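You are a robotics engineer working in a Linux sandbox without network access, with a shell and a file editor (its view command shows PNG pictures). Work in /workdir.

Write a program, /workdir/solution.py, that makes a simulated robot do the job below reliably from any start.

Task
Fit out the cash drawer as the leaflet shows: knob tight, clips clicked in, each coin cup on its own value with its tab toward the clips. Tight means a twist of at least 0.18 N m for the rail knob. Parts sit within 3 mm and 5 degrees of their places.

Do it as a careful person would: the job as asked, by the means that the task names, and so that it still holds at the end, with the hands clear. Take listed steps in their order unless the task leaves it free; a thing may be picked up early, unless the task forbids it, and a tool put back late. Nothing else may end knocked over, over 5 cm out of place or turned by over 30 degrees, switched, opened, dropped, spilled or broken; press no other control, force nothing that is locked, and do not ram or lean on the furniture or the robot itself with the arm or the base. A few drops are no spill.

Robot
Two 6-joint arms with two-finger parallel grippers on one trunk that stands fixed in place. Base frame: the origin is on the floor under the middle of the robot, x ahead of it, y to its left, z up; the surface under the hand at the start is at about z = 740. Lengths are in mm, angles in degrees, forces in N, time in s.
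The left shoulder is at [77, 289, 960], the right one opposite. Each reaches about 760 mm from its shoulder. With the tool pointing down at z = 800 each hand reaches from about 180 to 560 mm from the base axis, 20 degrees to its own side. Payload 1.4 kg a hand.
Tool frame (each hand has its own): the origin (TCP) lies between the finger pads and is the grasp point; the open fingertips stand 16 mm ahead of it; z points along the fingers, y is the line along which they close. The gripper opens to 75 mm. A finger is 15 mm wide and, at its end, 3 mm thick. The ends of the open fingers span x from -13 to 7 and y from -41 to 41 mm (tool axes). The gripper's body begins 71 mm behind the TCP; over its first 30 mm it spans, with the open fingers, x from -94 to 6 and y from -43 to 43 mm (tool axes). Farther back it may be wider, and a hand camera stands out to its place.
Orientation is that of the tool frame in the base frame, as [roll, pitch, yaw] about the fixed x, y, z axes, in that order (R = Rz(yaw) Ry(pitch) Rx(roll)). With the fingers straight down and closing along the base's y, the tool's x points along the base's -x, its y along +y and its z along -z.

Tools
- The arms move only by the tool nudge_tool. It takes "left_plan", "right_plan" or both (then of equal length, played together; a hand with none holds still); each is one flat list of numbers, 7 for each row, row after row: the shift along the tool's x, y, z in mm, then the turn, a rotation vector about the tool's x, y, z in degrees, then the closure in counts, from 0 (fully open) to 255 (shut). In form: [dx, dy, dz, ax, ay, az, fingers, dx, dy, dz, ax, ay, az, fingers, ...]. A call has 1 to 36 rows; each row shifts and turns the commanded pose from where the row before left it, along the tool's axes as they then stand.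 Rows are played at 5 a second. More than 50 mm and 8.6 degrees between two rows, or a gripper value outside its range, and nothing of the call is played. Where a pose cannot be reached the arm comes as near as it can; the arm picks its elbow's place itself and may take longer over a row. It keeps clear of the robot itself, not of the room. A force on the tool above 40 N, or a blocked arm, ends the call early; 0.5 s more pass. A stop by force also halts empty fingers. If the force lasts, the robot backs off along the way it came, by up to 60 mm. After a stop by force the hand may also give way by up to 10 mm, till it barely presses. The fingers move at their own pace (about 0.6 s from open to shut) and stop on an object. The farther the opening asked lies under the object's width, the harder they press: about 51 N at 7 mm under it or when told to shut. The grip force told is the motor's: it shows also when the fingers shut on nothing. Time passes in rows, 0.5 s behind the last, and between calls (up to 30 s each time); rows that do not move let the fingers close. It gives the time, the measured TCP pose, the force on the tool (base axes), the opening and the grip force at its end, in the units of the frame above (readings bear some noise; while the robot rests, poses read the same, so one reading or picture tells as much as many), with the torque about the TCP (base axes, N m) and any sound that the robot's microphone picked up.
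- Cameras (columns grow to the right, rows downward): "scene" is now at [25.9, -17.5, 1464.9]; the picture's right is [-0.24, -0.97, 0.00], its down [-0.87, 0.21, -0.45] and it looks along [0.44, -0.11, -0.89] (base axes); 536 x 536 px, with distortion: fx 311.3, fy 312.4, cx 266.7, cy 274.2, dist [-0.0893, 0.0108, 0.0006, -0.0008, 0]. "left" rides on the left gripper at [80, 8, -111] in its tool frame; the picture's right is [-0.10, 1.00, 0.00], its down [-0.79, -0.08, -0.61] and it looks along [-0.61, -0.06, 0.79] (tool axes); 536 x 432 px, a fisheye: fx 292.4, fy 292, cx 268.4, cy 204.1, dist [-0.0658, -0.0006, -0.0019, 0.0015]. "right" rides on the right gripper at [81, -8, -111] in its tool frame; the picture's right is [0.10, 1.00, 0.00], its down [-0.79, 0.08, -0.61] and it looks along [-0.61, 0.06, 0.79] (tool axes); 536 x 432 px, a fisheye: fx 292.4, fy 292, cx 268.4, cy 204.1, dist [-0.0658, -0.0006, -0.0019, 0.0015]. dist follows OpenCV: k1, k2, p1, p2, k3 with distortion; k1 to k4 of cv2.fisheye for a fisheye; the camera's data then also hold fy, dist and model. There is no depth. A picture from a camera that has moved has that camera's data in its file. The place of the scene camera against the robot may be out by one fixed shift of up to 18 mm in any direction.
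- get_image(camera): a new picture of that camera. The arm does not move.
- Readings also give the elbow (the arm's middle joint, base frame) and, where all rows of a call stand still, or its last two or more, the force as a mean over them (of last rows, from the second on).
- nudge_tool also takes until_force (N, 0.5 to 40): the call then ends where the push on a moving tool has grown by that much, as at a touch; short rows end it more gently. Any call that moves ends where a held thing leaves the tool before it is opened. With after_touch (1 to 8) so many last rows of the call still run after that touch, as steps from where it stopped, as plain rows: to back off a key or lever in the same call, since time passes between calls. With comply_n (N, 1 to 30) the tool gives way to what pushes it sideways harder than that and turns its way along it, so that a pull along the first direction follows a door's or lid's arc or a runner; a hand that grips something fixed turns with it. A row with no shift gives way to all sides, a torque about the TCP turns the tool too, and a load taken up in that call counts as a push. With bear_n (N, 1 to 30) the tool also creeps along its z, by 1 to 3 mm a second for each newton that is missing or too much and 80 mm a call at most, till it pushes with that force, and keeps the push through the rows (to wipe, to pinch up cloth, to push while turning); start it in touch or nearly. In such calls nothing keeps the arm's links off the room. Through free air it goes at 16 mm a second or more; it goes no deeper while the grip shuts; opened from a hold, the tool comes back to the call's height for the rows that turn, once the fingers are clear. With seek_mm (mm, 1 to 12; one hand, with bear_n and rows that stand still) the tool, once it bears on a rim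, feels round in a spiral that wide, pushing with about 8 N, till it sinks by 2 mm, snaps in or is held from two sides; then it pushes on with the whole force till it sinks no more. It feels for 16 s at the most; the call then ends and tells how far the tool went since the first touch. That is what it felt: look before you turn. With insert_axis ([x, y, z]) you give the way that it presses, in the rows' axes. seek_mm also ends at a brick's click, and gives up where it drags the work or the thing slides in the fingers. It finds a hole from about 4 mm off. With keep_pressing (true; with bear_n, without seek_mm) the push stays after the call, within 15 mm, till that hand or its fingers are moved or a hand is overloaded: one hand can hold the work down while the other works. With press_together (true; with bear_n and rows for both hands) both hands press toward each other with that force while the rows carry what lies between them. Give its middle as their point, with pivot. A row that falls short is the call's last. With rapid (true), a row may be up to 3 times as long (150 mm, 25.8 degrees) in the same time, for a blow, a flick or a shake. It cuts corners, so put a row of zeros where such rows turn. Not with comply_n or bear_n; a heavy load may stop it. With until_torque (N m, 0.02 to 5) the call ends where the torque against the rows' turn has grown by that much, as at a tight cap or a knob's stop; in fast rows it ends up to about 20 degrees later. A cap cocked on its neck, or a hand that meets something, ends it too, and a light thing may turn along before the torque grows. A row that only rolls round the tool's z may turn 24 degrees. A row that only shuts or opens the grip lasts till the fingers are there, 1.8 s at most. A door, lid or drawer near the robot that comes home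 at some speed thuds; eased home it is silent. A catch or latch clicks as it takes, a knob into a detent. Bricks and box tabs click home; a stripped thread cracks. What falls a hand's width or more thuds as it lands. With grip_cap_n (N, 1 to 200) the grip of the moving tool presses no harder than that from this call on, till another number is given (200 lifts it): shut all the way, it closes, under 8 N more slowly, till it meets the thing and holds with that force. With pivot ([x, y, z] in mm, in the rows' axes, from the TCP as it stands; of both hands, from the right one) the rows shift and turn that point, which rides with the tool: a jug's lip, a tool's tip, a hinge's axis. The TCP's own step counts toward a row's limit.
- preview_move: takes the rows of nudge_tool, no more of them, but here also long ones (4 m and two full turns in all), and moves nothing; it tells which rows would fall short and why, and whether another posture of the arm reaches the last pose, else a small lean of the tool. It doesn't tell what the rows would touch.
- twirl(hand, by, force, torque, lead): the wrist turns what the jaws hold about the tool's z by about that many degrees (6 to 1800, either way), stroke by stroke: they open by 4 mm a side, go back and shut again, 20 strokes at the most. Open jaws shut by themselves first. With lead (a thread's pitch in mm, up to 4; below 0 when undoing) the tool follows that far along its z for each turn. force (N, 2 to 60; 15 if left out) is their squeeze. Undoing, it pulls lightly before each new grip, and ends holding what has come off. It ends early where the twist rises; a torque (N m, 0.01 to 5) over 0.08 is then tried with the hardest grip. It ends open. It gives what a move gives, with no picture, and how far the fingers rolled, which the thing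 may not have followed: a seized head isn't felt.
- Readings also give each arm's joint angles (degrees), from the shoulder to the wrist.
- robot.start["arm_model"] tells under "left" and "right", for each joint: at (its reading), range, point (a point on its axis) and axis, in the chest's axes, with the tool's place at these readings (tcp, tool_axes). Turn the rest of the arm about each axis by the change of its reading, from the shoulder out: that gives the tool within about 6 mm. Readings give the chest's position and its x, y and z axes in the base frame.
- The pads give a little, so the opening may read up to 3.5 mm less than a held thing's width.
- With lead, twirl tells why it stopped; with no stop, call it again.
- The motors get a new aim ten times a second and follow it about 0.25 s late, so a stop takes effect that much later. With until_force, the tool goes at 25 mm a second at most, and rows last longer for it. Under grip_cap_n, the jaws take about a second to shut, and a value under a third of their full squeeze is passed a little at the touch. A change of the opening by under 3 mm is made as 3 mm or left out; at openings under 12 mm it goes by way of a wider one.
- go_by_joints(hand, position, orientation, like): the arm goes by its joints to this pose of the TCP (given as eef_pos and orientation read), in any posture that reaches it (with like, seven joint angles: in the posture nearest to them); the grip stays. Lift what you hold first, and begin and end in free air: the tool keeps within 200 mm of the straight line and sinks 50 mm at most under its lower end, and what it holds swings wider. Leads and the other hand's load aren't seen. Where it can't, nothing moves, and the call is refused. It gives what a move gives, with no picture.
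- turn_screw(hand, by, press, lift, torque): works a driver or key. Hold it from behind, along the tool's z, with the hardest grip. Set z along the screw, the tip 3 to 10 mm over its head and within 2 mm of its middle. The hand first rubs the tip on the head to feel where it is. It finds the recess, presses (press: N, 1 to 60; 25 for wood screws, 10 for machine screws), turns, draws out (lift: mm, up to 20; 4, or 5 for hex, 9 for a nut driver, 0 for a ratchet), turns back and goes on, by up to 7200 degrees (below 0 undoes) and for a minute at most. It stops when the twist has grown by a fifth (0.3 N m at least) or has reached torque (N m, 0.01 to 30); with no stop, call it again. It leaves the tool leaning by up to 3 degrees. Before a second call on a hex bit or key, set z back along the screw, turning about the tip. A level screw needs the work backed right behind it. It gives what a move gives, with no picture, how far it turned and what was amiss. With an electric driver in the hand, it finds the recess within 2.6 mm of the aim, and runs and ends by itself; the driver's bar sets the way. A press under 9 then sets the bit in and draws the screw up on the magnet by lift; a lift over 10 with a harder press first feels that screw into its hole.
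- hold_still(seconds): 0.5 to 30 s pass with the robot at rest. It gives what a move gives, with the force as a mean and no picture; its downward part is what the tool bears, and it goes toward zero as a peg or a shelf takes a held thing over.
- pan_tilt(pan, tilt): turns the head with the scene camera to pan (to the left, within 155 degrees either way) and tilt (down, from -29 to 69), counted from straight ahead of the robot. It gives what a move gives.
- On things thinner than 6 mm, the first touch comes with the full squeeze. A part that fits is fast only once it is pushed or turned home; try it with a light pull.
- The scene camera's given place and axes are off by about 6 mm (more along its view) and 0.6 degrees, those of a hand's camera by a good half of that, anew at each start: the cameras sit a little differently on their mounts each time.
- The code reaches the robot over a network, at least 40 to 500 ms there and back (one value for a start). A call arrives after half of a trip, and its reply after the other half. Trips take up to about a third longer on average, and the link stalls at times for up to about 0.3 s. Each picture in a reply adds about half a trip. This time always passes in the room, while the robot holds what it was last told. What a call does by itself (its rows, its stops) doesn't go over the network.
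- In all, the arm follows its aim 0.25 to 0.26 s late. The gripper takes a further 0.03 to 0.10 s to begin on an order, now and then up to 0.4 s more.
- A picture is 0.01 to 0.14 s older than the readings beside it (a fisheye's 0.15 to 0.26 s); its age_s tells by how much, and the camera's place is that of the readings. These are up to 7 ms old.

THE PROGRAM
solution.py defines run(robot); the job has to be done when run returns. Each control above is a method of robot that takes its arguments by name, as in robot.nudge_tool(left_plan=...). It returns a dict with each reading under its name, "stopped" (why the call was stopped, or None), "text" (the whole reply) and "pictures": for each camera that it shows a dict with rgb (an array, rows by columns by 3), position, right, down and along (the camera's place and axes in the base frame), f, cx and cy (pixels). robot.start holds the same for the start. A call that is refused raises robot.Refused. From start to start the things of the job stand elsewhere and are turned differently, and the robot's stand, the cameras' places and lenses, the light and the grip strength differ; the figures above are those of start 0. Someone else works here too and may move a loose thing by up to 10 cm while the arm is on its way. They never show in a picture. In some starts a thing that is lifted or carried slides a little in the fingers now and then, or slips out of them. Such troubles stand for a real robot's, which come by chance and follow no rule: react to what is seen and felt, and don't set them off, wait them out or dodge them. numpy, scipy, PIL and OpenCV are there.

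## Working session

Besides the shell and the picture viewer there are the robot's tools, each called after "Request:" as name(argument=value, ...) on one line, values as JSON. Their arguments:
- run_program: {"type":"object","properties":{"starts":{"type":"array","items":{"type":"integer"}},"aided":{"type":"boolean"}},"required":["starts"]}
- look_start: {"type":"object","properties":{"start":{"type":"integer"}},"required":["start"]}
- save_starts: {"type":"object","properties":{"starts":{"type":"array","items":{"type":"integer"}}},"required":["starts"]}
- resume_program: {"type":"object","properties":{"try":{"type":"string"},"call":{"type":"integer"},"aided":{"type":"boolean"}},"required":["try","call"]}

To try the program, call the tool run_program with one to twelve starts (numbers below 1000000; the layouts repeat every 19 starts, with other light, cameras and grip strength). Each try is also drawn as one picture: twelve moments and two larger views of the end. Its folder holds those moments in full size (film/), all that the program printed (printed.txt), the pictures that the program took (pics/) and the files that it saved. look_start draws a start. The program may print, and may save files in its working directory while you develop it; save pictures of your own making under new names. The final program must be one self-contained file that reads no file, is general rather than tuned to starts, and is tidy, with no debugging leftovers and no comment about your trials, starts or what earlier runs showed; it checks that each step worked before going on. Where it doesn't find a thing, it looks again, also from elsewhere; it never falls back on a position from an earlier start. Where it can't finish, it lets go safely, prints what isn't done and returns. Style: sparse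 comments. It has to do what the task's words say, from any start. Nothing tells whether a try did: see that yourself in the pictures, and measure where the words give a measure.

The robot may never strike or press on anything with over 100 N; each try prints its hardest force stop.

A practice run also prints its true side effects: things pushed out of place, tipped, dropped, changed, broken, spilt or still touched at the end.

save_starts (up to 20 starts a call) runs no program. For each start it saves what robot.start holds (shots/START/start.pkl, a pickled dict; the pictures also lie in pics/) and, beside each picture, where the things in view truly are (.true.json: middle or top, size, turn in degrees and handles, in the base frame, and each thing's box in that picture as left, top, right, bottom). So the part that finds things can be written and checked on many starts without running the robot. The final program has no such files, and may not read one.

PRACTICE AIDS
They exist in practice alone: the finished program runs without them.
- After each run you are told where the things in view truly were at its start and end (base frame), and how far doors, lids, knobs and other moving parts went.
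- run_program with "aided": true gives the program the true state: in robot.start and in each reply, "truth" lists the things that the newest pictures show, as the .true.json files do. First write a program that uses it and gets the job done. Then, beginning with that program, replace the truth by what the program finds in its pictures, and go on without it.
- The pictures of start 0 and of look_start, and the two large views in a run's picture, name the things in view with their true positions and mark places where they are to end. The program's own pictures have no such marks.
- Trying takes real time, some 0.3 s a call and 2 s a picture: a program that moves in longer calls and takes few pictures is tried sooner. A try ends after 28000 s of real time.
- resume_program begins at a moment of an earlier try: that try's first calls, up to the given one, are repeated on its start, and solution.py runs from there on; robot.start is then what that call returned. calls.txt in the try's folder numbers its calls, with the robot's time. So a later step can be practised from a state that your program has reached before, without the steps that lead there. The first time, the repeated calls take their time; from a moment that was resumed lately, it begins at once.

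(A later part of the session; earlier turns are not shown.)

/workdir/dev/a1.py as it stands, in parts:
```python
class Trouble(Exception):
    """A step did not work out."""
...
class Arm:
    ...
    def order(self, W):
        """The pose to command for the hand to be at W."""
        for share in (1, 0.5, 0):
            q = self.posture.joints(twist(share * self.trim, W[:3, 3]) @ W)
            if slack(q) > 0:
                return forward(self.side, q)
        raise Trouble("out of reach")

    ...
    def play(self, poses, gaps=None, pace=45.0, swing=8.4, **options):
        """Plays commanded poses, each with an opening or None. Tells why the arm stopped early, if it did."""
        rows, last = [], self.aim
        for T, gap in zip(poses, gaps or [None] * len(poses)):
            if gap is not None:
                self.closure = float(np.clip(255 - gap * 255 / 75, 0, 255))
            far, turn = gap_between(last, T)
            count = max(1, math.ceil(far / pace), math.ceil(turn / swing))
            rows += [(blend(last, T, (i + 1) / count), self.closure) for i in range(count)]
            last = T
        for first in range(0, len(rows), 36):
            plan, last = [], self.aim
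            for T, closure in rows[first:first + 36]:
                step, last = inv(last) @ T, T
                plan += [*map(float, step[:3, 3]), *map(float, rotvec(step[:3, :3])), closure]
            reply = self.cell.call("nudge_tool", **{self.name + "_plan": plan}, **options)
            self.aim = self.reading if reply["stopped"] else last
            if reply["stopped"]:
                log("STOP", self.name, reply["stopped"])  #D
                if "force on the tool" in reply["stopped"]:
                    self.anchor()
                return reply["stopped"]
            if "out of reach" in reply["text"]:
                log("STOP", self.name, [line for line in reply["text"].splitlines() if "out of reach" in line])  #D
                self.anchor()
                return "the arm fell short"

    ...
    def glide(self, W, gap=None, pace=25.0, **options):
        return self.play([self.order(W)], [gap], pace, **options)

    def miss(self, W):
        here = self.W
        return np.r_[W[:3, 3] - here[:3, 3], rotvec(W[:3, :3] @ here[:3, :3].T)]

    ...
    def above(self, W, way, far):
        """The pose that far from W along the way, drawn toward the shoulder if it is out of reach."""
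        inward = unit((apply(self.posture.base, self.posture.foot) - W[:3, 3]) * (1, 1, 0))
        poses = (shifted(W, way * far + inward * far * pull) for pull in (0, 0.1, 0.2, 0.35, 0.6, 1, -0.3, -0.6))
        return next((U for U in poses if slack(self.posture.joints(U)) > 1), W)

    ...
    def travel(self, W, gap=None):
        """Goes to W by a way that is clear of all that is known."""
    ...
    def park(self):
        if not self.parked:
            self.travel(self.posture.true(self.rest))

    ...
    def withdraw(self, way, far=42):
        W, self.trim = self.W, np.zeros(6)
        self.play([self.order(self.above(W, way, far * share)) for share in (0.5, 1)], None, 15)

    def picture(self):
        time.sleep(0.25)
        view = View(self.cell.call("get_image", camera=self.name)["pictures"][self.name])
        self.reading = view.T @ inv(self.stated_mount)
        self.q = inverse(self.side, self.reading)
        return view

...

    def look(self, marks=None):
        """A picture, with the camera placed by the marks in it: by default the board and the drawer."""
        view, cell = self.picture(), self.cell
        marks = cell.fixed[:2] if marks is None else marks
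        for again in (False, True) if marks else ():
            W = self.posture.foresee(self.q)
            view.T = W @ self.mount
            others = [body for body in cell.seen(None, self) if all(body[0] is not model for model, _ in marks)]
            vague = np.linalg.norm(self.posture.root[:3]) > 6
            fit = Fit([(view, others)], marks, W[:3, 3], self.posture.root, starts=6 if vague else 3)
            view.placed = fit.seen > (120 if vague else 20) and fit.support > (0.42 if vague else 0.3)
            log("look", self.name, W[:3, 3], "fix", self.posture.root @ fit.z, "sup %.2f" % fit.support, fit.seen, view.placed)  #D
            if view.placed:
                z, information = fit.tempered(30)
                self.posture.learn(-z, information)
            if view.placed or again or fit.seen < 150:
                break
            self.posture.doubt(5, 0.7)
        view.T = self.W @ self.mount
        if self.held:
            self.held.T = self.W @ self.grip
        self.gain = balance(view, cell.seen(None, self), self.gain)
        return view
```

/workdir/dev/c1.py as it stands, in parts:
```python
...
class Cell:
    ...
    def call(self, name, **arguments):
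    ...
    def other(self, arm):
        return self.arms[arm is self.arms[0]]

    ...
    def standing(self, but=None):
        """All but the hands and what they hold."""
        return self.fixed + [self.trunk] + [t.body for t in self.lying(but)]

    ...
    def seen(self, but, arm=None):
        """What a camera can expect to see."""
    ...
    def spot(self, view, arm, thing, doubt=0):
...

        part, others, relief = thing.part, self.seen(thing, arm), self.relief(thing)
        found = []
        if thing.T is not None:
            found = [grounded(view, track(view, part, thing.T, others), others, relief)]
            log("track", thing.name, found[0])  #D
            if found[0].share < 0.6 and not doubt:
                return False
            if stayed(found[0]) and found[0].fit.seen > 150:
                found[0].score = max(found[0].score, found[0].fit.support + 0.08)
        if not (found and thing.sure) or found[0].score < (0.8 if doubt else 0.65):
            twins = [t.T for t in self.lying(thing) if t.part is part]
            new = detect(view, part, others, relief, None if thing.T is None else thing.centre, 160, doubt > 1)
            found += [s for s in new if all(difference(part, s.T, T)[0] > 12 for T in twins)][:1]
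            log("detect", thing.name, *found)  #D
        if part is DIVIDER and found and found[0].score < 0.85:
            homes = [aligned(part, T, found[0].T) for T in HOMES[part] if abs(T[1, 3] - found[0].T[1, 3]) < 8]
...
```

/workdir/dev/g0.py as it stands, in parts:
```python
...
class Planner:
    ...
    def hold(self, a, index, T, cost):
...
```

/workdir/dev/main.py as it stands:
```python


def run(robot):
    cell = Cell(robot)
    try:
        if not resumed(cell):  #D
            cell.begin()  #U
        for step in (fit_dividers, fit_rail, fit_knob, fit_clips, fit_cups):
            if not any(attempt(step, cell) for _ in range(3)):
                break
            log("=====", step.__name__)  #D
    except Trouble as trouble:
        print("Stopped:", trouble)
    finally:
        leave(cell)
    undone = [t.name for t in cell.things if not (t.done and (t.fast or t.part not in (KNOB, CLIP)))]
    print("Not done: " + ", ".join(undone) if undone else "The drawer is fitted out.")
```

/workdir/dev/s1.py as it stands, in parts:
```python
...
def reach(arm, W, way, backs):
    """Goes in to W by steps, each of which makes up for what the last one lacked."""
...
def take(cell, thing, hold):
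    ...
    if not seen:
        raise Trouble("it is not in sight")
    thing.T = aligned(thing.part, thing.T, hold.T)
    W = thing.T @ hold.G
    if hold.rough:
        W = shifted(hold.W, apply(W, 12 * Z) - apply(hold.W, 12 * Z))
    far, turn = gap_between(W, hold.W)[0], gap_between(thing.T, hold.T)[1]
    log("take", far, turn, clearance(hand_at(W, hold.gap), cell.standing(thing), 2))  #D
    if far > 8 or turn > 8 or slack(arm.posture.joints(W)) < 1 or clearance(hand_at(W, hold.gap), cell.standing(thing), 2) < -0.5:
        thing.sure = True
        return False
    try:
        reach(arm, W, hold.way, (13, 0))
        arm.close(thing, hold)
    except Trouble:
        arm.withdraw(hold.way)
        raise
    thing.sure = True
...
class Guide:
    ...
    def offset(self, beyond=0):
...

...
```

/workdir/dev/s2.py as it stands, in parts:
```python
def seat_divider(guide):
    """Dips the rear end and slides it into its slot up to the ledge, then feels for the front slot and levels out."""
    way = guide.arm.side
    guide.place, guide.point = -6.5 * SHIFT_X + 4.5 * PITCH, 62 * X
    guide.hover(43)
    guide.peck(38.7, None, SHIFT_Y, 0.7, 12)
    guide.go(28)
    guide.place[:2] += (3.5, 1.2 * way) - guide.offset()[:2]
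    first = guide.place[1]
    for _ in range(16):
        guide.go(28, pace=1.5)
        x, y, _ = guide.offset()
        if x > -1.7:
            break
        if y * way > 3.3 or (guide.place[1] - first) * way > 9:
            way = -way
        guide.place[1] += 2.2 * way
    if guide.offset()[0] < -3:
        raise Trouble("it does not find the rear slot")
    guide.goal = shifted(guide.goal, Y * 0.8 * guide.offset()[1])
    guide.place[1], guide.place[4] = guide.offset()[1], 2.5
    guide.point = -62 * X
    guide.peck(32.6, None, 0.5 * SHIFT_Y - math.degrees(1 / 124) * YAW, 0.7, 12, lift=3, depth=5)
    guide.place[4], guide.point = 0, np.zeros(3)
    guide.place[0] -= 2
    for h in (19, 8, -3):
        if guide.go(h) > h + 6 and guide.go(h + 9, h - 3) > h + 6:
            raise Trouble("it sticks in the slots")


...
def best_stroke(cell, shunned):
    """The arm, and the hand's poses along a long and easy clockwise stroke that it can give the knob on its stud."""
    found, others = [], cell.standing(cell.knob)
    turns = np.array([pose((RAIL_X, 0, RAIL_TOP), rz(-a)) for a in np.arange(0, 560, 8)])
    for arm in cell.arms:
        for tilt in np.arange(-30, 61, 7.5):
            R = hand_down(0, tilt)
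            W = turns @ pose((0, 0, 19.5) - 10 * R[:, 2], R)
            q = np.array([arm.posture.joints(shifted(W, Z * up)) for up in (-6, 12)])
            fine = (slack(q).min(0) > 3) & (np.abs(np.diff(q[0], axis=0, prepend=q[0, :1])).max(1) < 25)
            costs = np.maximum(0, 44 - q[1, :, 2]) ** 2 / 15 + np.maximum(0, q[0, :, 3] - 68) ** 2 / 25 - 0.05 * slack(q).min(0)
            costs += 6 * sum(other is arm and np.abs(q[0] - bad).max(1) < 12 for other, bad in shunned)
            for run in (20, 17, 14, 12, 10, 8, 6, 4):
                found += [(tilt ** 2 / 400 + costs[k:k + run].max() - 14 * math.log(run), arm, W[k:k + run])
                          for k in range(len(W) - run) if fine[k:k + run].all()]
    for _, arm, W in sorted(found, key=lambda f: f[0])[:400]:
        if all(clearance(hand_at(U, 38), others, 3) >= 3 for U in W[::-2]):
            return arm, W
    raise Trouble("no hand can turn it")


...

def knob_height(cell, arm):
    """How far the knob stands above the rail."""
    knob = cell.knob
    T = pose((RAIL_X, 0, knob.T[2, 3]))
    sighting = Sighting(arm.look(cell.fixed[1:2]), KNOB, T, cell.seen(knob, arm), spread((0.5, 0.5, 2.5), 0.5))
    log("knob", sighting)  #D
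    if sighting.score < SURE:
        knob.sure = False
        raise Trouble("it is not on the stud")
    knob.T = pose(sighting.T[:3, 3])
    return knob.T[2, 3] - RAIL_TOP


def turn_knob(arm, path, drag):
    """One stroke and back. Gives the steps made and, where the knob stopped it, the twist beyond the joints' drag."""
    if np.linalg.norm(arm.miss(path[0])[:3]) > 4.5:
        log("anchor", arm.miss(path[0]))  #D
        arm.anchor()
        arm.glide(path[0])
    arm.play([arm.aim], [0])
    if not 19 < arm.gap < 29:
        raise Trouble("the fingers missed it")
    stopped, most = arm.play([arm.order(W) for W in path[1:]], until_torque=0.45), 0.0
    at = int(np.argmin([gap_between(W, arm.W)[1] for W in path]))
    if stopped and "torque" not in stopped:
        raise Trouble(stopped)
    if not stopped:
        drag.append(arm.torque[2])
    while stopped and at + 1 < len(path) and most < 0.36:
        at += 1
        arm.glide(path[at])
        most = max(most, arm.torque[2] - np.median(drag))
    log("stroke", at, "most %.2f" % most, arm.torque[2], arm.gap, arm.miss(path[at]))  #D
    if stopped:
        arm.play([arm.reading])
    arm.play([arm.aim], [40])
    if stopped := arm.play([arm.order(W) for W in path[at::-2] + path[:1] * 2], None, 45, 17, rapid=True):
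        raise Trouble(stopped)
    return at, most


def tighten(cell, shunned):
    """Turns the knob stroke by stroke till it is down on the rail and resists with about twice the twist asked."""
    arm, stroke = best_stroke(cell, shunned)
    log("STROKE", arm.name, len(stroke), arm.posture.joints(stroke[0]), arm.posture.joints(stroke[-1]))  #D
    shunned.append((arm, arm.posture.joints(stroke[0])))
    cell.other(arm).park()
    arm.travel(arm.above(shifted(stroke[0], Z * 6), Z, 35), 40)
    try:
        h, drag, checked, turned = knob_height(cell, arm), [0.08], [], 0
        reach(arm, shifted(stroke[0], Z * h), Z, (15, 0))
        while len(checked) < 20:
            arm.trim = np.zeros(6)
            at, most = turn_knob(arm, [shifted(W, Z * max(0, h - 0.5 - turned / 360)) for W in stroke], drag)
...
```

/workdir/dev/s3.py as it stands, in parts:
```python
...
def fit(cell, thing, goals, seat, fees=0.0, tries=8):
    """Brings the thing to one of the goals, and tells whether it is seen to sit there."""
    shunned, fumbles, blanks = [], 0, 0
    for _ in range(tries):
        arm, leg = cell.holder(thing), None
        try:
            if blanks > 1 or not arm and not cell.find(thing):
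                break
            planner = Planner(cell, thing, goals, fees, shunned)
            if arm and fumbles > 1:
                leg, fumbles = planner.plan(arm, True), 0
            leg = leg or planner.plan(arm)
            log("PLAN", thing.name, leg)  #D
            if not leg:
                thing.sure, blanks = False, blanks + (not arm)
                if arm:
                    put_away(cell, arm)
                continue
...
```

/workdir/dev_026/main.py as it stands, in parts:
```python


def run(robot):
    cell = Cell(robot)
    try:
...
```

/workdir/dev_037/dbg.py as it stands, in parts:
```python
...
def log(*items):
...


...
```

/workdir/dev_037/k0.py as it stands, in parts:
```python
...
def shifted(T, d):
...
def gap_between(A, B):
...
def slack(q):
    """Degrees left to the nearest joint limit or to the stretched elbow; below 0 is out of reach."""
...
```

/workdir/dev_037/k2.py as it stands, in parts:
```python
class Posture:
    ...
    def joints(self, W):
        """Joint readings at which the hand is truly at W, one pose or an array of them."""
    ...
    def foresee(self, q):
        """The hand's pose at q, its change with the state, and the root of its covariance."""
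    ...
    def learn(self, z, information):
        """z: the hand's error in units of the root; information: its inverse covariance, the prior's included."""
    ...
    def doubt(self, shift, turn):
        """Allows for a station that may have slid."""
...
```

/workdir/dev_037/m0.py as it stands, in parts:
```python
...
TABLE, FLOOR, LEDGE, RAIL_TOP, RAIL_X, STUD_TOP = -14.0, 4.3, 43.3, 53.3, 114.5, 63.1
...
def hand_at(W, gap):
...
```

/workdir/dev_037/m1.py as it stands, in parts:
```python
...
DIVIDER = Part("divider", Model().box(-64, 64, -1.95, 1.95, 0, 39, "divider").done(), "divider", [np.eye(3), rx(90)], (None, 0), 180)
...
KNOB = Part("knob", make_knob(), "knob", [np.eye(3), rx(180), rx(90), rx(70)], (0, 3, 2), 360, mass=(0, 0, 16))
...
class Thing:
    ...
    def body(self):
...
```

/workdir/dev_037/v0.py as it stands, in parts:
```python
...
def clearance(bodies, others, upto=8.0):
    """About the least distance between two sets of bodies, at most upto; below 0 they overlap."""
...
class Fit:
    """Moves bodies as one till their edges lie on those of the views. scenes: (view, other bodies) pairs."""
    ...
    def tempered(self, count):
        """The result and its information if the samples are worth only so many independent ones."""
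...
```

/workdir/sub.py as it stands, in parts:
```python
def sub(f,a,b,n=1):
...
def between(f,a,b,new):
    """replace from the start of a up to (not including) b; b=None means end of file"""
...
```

```bash
cd /workdir && cp -r dev dev_039 && cat > ed.py <<'E'
from sub import *
sub('s2.py','''    guide.goal = shifted(guide.goal, Y * 0.8 * guide.offset()[1])
    guide.place[1], guide.place[4] = guide.offset()[1], 2.5
''','''    guide.goal = shifted(guide.goal, Y * 0.6 * (guide.offset()[1] - 1.1 * way))
    guide.place[1], guide.place[4] = 0.4 * way, 2.5
''')
between('s2.py','def turn_knob(',None,'''def turn_knob(arm, path, drag):
    """One stroke and back. Gives the steps made, how far the knob drew the hand off its path and,
    where it stopped the hand, the twist beyond the joints' drag."""
    arm.play([arm.aim], [0])
    if not 19 < arm.gap < 29:
        raise Trouble("the fingers missed it")
    stopped, most = arm.play([arm.order(shifted(W, -2 * Z)) for W in path[1:]], until_torque=0.45), 0.0
    at = int(np.argmin([gap_between(W, arm.W)[1] for W in path]))
    if stopped and "torque" not in stopped:
        raise Trouble(stopped)
    if not stopped:
        drag.append(arm.torque[2])
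    while stopped and at + 1 < len(path) and most < 0.36:
        at += 1
        arm.glide(path[at])
        most = max(most, arm.torque[2] - np.median(drag))
    drawn = -arm.miss(path[at])[:3]
    log("stroke", at, "most %.2f" % most, arm.torque[2], arm.gap, arm.miss(path[at]))  #D
    if stopped or np.linalg.norm(drawn) > 4:
        arm.play([arm.reading])
    arm.play([arm.aim], [50])
    if stopped := arm.play([arm.order(shifted(path[k], drawn * k / (at + 1))) for k in range(at, -1, -1)]):
        raise Trouble(stopped)
    return at, np.linalg.norm(drawn), most


def tighten(cell, shunned):
    """Turns the knob stroke by stroke till it is down on the rail and resists with about twice the twist asked."""
    arm, stroke = best_stroke(cell, shunned)
    log("STROKE", arm.name, len(stroke), arm.posture.joints(stroke[0]), arm.posture.joints(stroke[-1]))  #D
    shunned.append((arm, arm.posture.joints(stroke[0])))
    cell.other(arm).park()
    h, drag, checked, turned, astray = 6, [0.08], [], 0, True
    try:
        while len(checked) < 20:
            if astray:
                arm.travel(arm.above(shifted(stroke[0], Z * h), Z, 35), 50)
                h = knob_height(cell, arm)
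                reach(arm, shifted(stroke[0], Z * h), Z, (15, 0))
            arm.trim = np.zeros(6)
            path = [shifted(W, Z * max(0, h - 0.5 - turned / 360)) for W in stroke]
            at, drawn, most = turn_knob(arm, path, drag)
            turned += 8 * at
            if drawn > 5.5 and len(stroke) > 8:
                stroke = stroke[:2 * len(stroke) // 3]
            if most or turned > 450 or at < 2:
                h, turned = knob_height(cell, arm), 0
                checked.append(h)
                if h < 2.8 and most > (0.36 if len(checked) < 14 else 0.24):
                    return
                if h > 2.8 and len(checked) > 3 and h > checked[-4] - 0.5:
                    break
            if astray := np.linalg.norm(arm.miss(path[0])[:3]) > 5:
                log("astray", arm.miss(path[0]))  #D
                arm.withdraw(Z, 30)
        raise Trouble("it does not run down its thread")
    finally:
        arm.play([arm.aim], [50])
        arm.withdraw(Z, 35)
''')
sub('s2.py','costs = np.maximum(0, 44 - q[1, :, 2]) ** 2 / 15 +','costs = np.maximum(0, 50 - q[1, :, 2]) ** 2 / 25 +')
sub('s2.py','hand_at(U, 38)','hand_at(U, 50)')
sub('s2.py','''def knob_height(''','''def on_stud(thing):
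    x, y, z = thing.T[:3, 3] - (RAIL_X, 0, RAIL_TOP)
    return thing.part is KNOB and math.hypot(x, y) < 7 and -4 < z < 8.7 and thing.T[2, 2] > 0.98


def knob_height(''')
sub('s3.py','''                break
            planner = Planner''','''                break
            if not arm and on_stud(thing):
                thing.done = True
                return True
            planner = Planner''')
sub('s1.py','''    if far > 8 or turn > 8 or slack(arm.posture.joints(W)) < 1 or clearance(hand_at(W, hold.gap), cell.standing(thing), 2) < -0.5:
''','''    cramped = slack(arm.posture.joints(W)) < 1 or clearance(hand_at(W, hold.gap), cell.standing(thing), 2) < -0.5
    if far > 8 or turn > 8 or cramped or on_stud(thing):
''')
sub('c1.py','found[0].fit.seen > 150:','found[0].fit.seen > (60 if part is DIVIDER and thing.at_home else 150):')
sub('a1.py','''            self.aim = self.reading if reply["stopped"] else last
''','''            short = "out of reach" in reply["text"]
            self.aim = self.reading if reply["stopped"] or short else last
''')
sub('a1.py','''            if "out of reach" in reply["text"]:
''','''            if short:
''')
sub('a1.py','''        self.aim = self.reading
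        if self.cell.call("go_by_joints", hand=self.name, **self.told)["stopped"]:
            self.aim = self.reading
''','''        here = self.reading
        try:
            stopped = self.cell.call("go_by_joints", hand=self.name, **self.told)["stopped"]
        except Trouble:
            return
        self.aim = self.reading if stopped else here
''')
between('a1.py','    def look(self, marks=None):','        view.T = self.W @ self.mount\n        if self.held','''    def locate(self, view, marks):
        W = self.posture.foresee(self.q)
        view.T = W @ self.mount
        others = [body for body in self.cell.seen(None, self) if all(body[0] is not model for model, _ in marks)]
        vague = np.linalg.norm(self.posture.root[:3]) > 6
        fit = Fit([(view, others)], marks, W[:3, 3], self.posture.root, starts=6 if vague else 3)
        view.placed = fit.seen > (120 if vague else 20) and fit.support > (0.42 if vague else 0.3)
        log("look", self.name, W[:3, 3], "fix", self.posture.root @ fit.z, "sup %.2f" % fit.support, fit.seen, view.placed)  #D
        return fit

    def look(self, marks=None):
        """A picture, with the camera placed by the marks in it: by default the board and the drawer."""
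        view, cell = self.picture(), self.cell
        marks = cell.fixed[:2] if marks is None else marks
        if marks:
            fit = self.locate(view, marks)
            if fit.seen >= 150 and fit.support < 0.45:
                first, placed, cov = fit, view.placed, self.posture.cov.copy()
                self.posture.doubt(5, 0.7)
                fit = self.locate(view, marks)
                if placed and not (view.placed and fit.support > first.support + 0.12):
                    self.posture.cov = cov
                    fit = self.locate(view, marks)
            if view.placed:
                z, information = fit.tempered(30)
                self.posture.learn(-z, information)
''')
E
cat sub.py; python ed.py && sed -n '/def locate/,$p' dev/a1.py && ./mk.sh main.py && cat dev/m1.py
```

```text
def sub(f,a,b,n=1):
    f='/workdir/dev/'+f; s=open(f).read(); assert s.count(a)>=1,(f,a); open(f,'w').write(s.replace(a,b,n))
def between(f,a,b,new):
    """replace from the start of a up to (not including) b; b=None means end of file"""
    f='/workdir/dev/'+f; s=open(f).read(); i=s.index(a); j=len(s) if b is None else s.index(b,i+len(a)); open(f,'w').write(s[:i]+new+s[j:])
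    def locate(self, view, marks):
        W = self.posture.foresee(self.q)
        view.T = W @ self.mount
        others = [body for body in self.cell.seen(None, self) if all(body[0] is not model for model, _ in marks)]
        vague = np.linalg.norm(self.posture.root[:3]) > 6
        fit = Fit([(view, others)], marks, W[:3, 3], self.posture.root, starts=6 if vague else 3)
        view.placed = fit.seen > (120 if vague else 20) and fit.support > (0.42 if vague else 0.3)
        log("look", self.name, W[:3, 3], "fix", self.posture.root @ fit.z, "sup %.2f" % fit.support, fit.seen, view.placed)  #D
        return fit

    def look(self, marks=None):
        """A picture, with the camera placed by the marks in it: by default the board and the drawer."""
        view, cell = self.picture(), self.cell
        marks = cell.fixed[:2] if marks is None else marks
        if marks:
            fit = self.locate(view, marks)
            if fit.seen >= 150 and fit.support < 0.45:
                first, placed, cov = fit, view.placed, self.posture.cov.copy()
                self.posture.doubt(5, 0.7)
                fit = self.locate(view, marks)
                if placed and not (view.placed and fit.support > first.support + 0.12):
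                    self.posture.cov = cov
                    fit = self.locate(view, marks)
            if view.placed:
                z, information = fit.tempered(30)
                self.posture.learn(-z, information)
        view.T = self.W @ self.mount
        if self.held:
            self.held.T = self.W @ self.grip
        self.gain = balance(view, cell.seen(None, self), self.gain)
        return view


class Part:
    """A kind of loose part: its model, the solids that show its colour, the ways it can lie and a fee for laying it so."""

    def __init__(self, kind, model, paint, rests, fees, turns, hulls=None, mass=None):
        self.kind, self.model, self.paint, self.rests, self.turns = kind, model, paint, rests, turns
        self.stands = [(rest, fee) for rest, fee in zip(rests, fees) if fee is not None]
        hulls = hulls or [corners for _, corners, its in model.solids if its == PAINT[paint]]
        self.hulls = sorted(hulls, key=lambda corners: -np.ptp(corners, axis=0).prod())
        self.anchor = (self.hulls[0].min(0) + self.hulls[0].max(0)) / 2
        self.mass = self.anchor if mass is None else np.array(mass, float)


def cup_part(paint):
    model = make_cup(paint)
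    body = np.vstack([corners for _, corners, _ in model.solids[1:-1]])
    rests = [np.eye(3), ry(90), ry(-90), rx(90), rx(-90), ry(-153)]
    return Part("cup", model, paint, rests, (0, 3, 3), 360, [np.unique(body, axis=0), model.solids[-1][1]])


DIVIDER = Part("divider", Model().box(-64, 64, -1.95, 1.95, 0, 39, "divider").done(), "divider", [np.eye(3), rx(90)], (None, 0), 180)
RAIL = Part("rail", make_rail(), "steel", [np.eye(3), rx(90)], (0,), 180)
KNOB = Part("knob", make_knob(), "knob", [np.eye(3), rx(180), rx(90), rx(70)], (0, 3, 2), 360, mass=(0, 0, 16))
CLIP = Part("clip", make_clip(), "clip", [rx(90.7), rx(-90.7), ry(24.3), rx(180)], (0, 0, 0), 360, mass=(-25, 0, -5))
CUPS = {paint: cup_part(paint) for _, paints in CUP_ROWS for paint in paints}
HOMES = {DIVIDER: [pose((-85, y, 0)) for y in (215, 255, 295)], RAIL: [pose((0, 400, 8))],
         CLIP: [pose((135.4, y, 47.7), ry(-2.1)) for y in HOLDER_SOCKETS]}
SOCKETS = [pose((RAIL_X, y, RAIL_TOP + 1.5)) for y in COLUMNS]


class Thing:
    """One loose part: where it is believed to be, whether a hand's camera has seen it there, whether it is fitted."""

    def __init__(self, part, name):
        self.part, self.name, self.T, self.last = part, name, None, HERE
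        self.sure = self.done = self.fast = False

    def note(self, T):
        """Takes a newly found pose, or None. The rail looks alike both ways round, so it keeps the way it last had."""
        self.last = self.last if self.T is None else self.T
        self.T = aligned(RAIL, T, self.last) if self.part is RAIL and T is not None else T

    @property
    def body(self):
        return self.part.model, self.T

    @property
    def at_home(self):
        return any(max(difference(self.part, self.T, home)) < 5 for home in HOMES.get(self.part, ()))

    @property
    def centre(self):
        return apply(self.T, self.part.model.middle)
```

```bash
cd /workdir && cat > ed.py <<'E'
from sub import *
sub('s2.py','''            if astray := np.linalg.norm(arm.miss(path[0])[:3]) > 5:
                log("astray", arm.miss(path[0]))  #D
                arm.withdraw(Z, 30)
''','')
sub('s2.py','''            if most or turned > 450 or at < 2:
''','''            astray = np.linalg.norm(arm.miss(path[0])[:3]) > 5
            if astray:
                log("astray", arm.miss(path[0]))  #D
                arm.withdraw(Z, 30)
            if most or turned > 450 or at < 2:
''')
E
python ed.py && ./mk.sh main.py && sed -n '/^def tighten/,$p' dev/s2.py
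```

```text
def tighten(cell, shunned):
    """Turns the knob stroke by stroke till it is down on the rail and resists with about twice the twist asked."""
    arm, stroke = best_stroke(cell, shunned)
    log("STROKE", arm.name, len(stroke), arm.posture.joints(stroke[0]), arm.posture.joints(stroke[-1]))  #D
    shunned.append((arm, arm.posture.joints(stroke[0])))
    cell.other(arm).park()
    h, drag, checked, turned, astray = 6, [0.08], [], 0, True
    try:
        while len(checked) < 20:
            if astray:
                arm.travel(arm.above(shifted(stroke[0], Z * h), Z, 35), 50)
                h = knob_height(cell, arm)
                reach(arm, shifted(stroke[0], Z * h), Z, (15, 0))
            arm.trim = np.zeros(6)
            path = [shifted(W, Z * max(0, h - 0.5 - turned / 360)) for W in stroke]
            at, drawn, most = turn_knob(arm, path, drag)
            turned += 8 * at
            if drawn > 5.5 and len(stroke) > 8:
                stroke = stroke[:2 * len(stroke) // 3]
            astray = np.linalg.norm(arm.miss(path[0])[:3]) > 5
            if astray:
                log("astray", arm.miss(path[0]))  #D
                arm.withdraw(Z, 30)
            if most or turned > 450 or at < 2:
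                h, turned = knob_height(cell, arm), 0
                checked.append(h)
                if h < 2.8 and most > (0.36 if len(checked) < 14 else 0.24):
                    return
                if h > 2.8 and len(checked) > 3 and h > checked[-4] - 0.5:
                    break
        raise Trouble("it does not run down its thread")
    finally:
        arm.play([arm.aim], [50])
        arm.withdraw(Z, 35)
```

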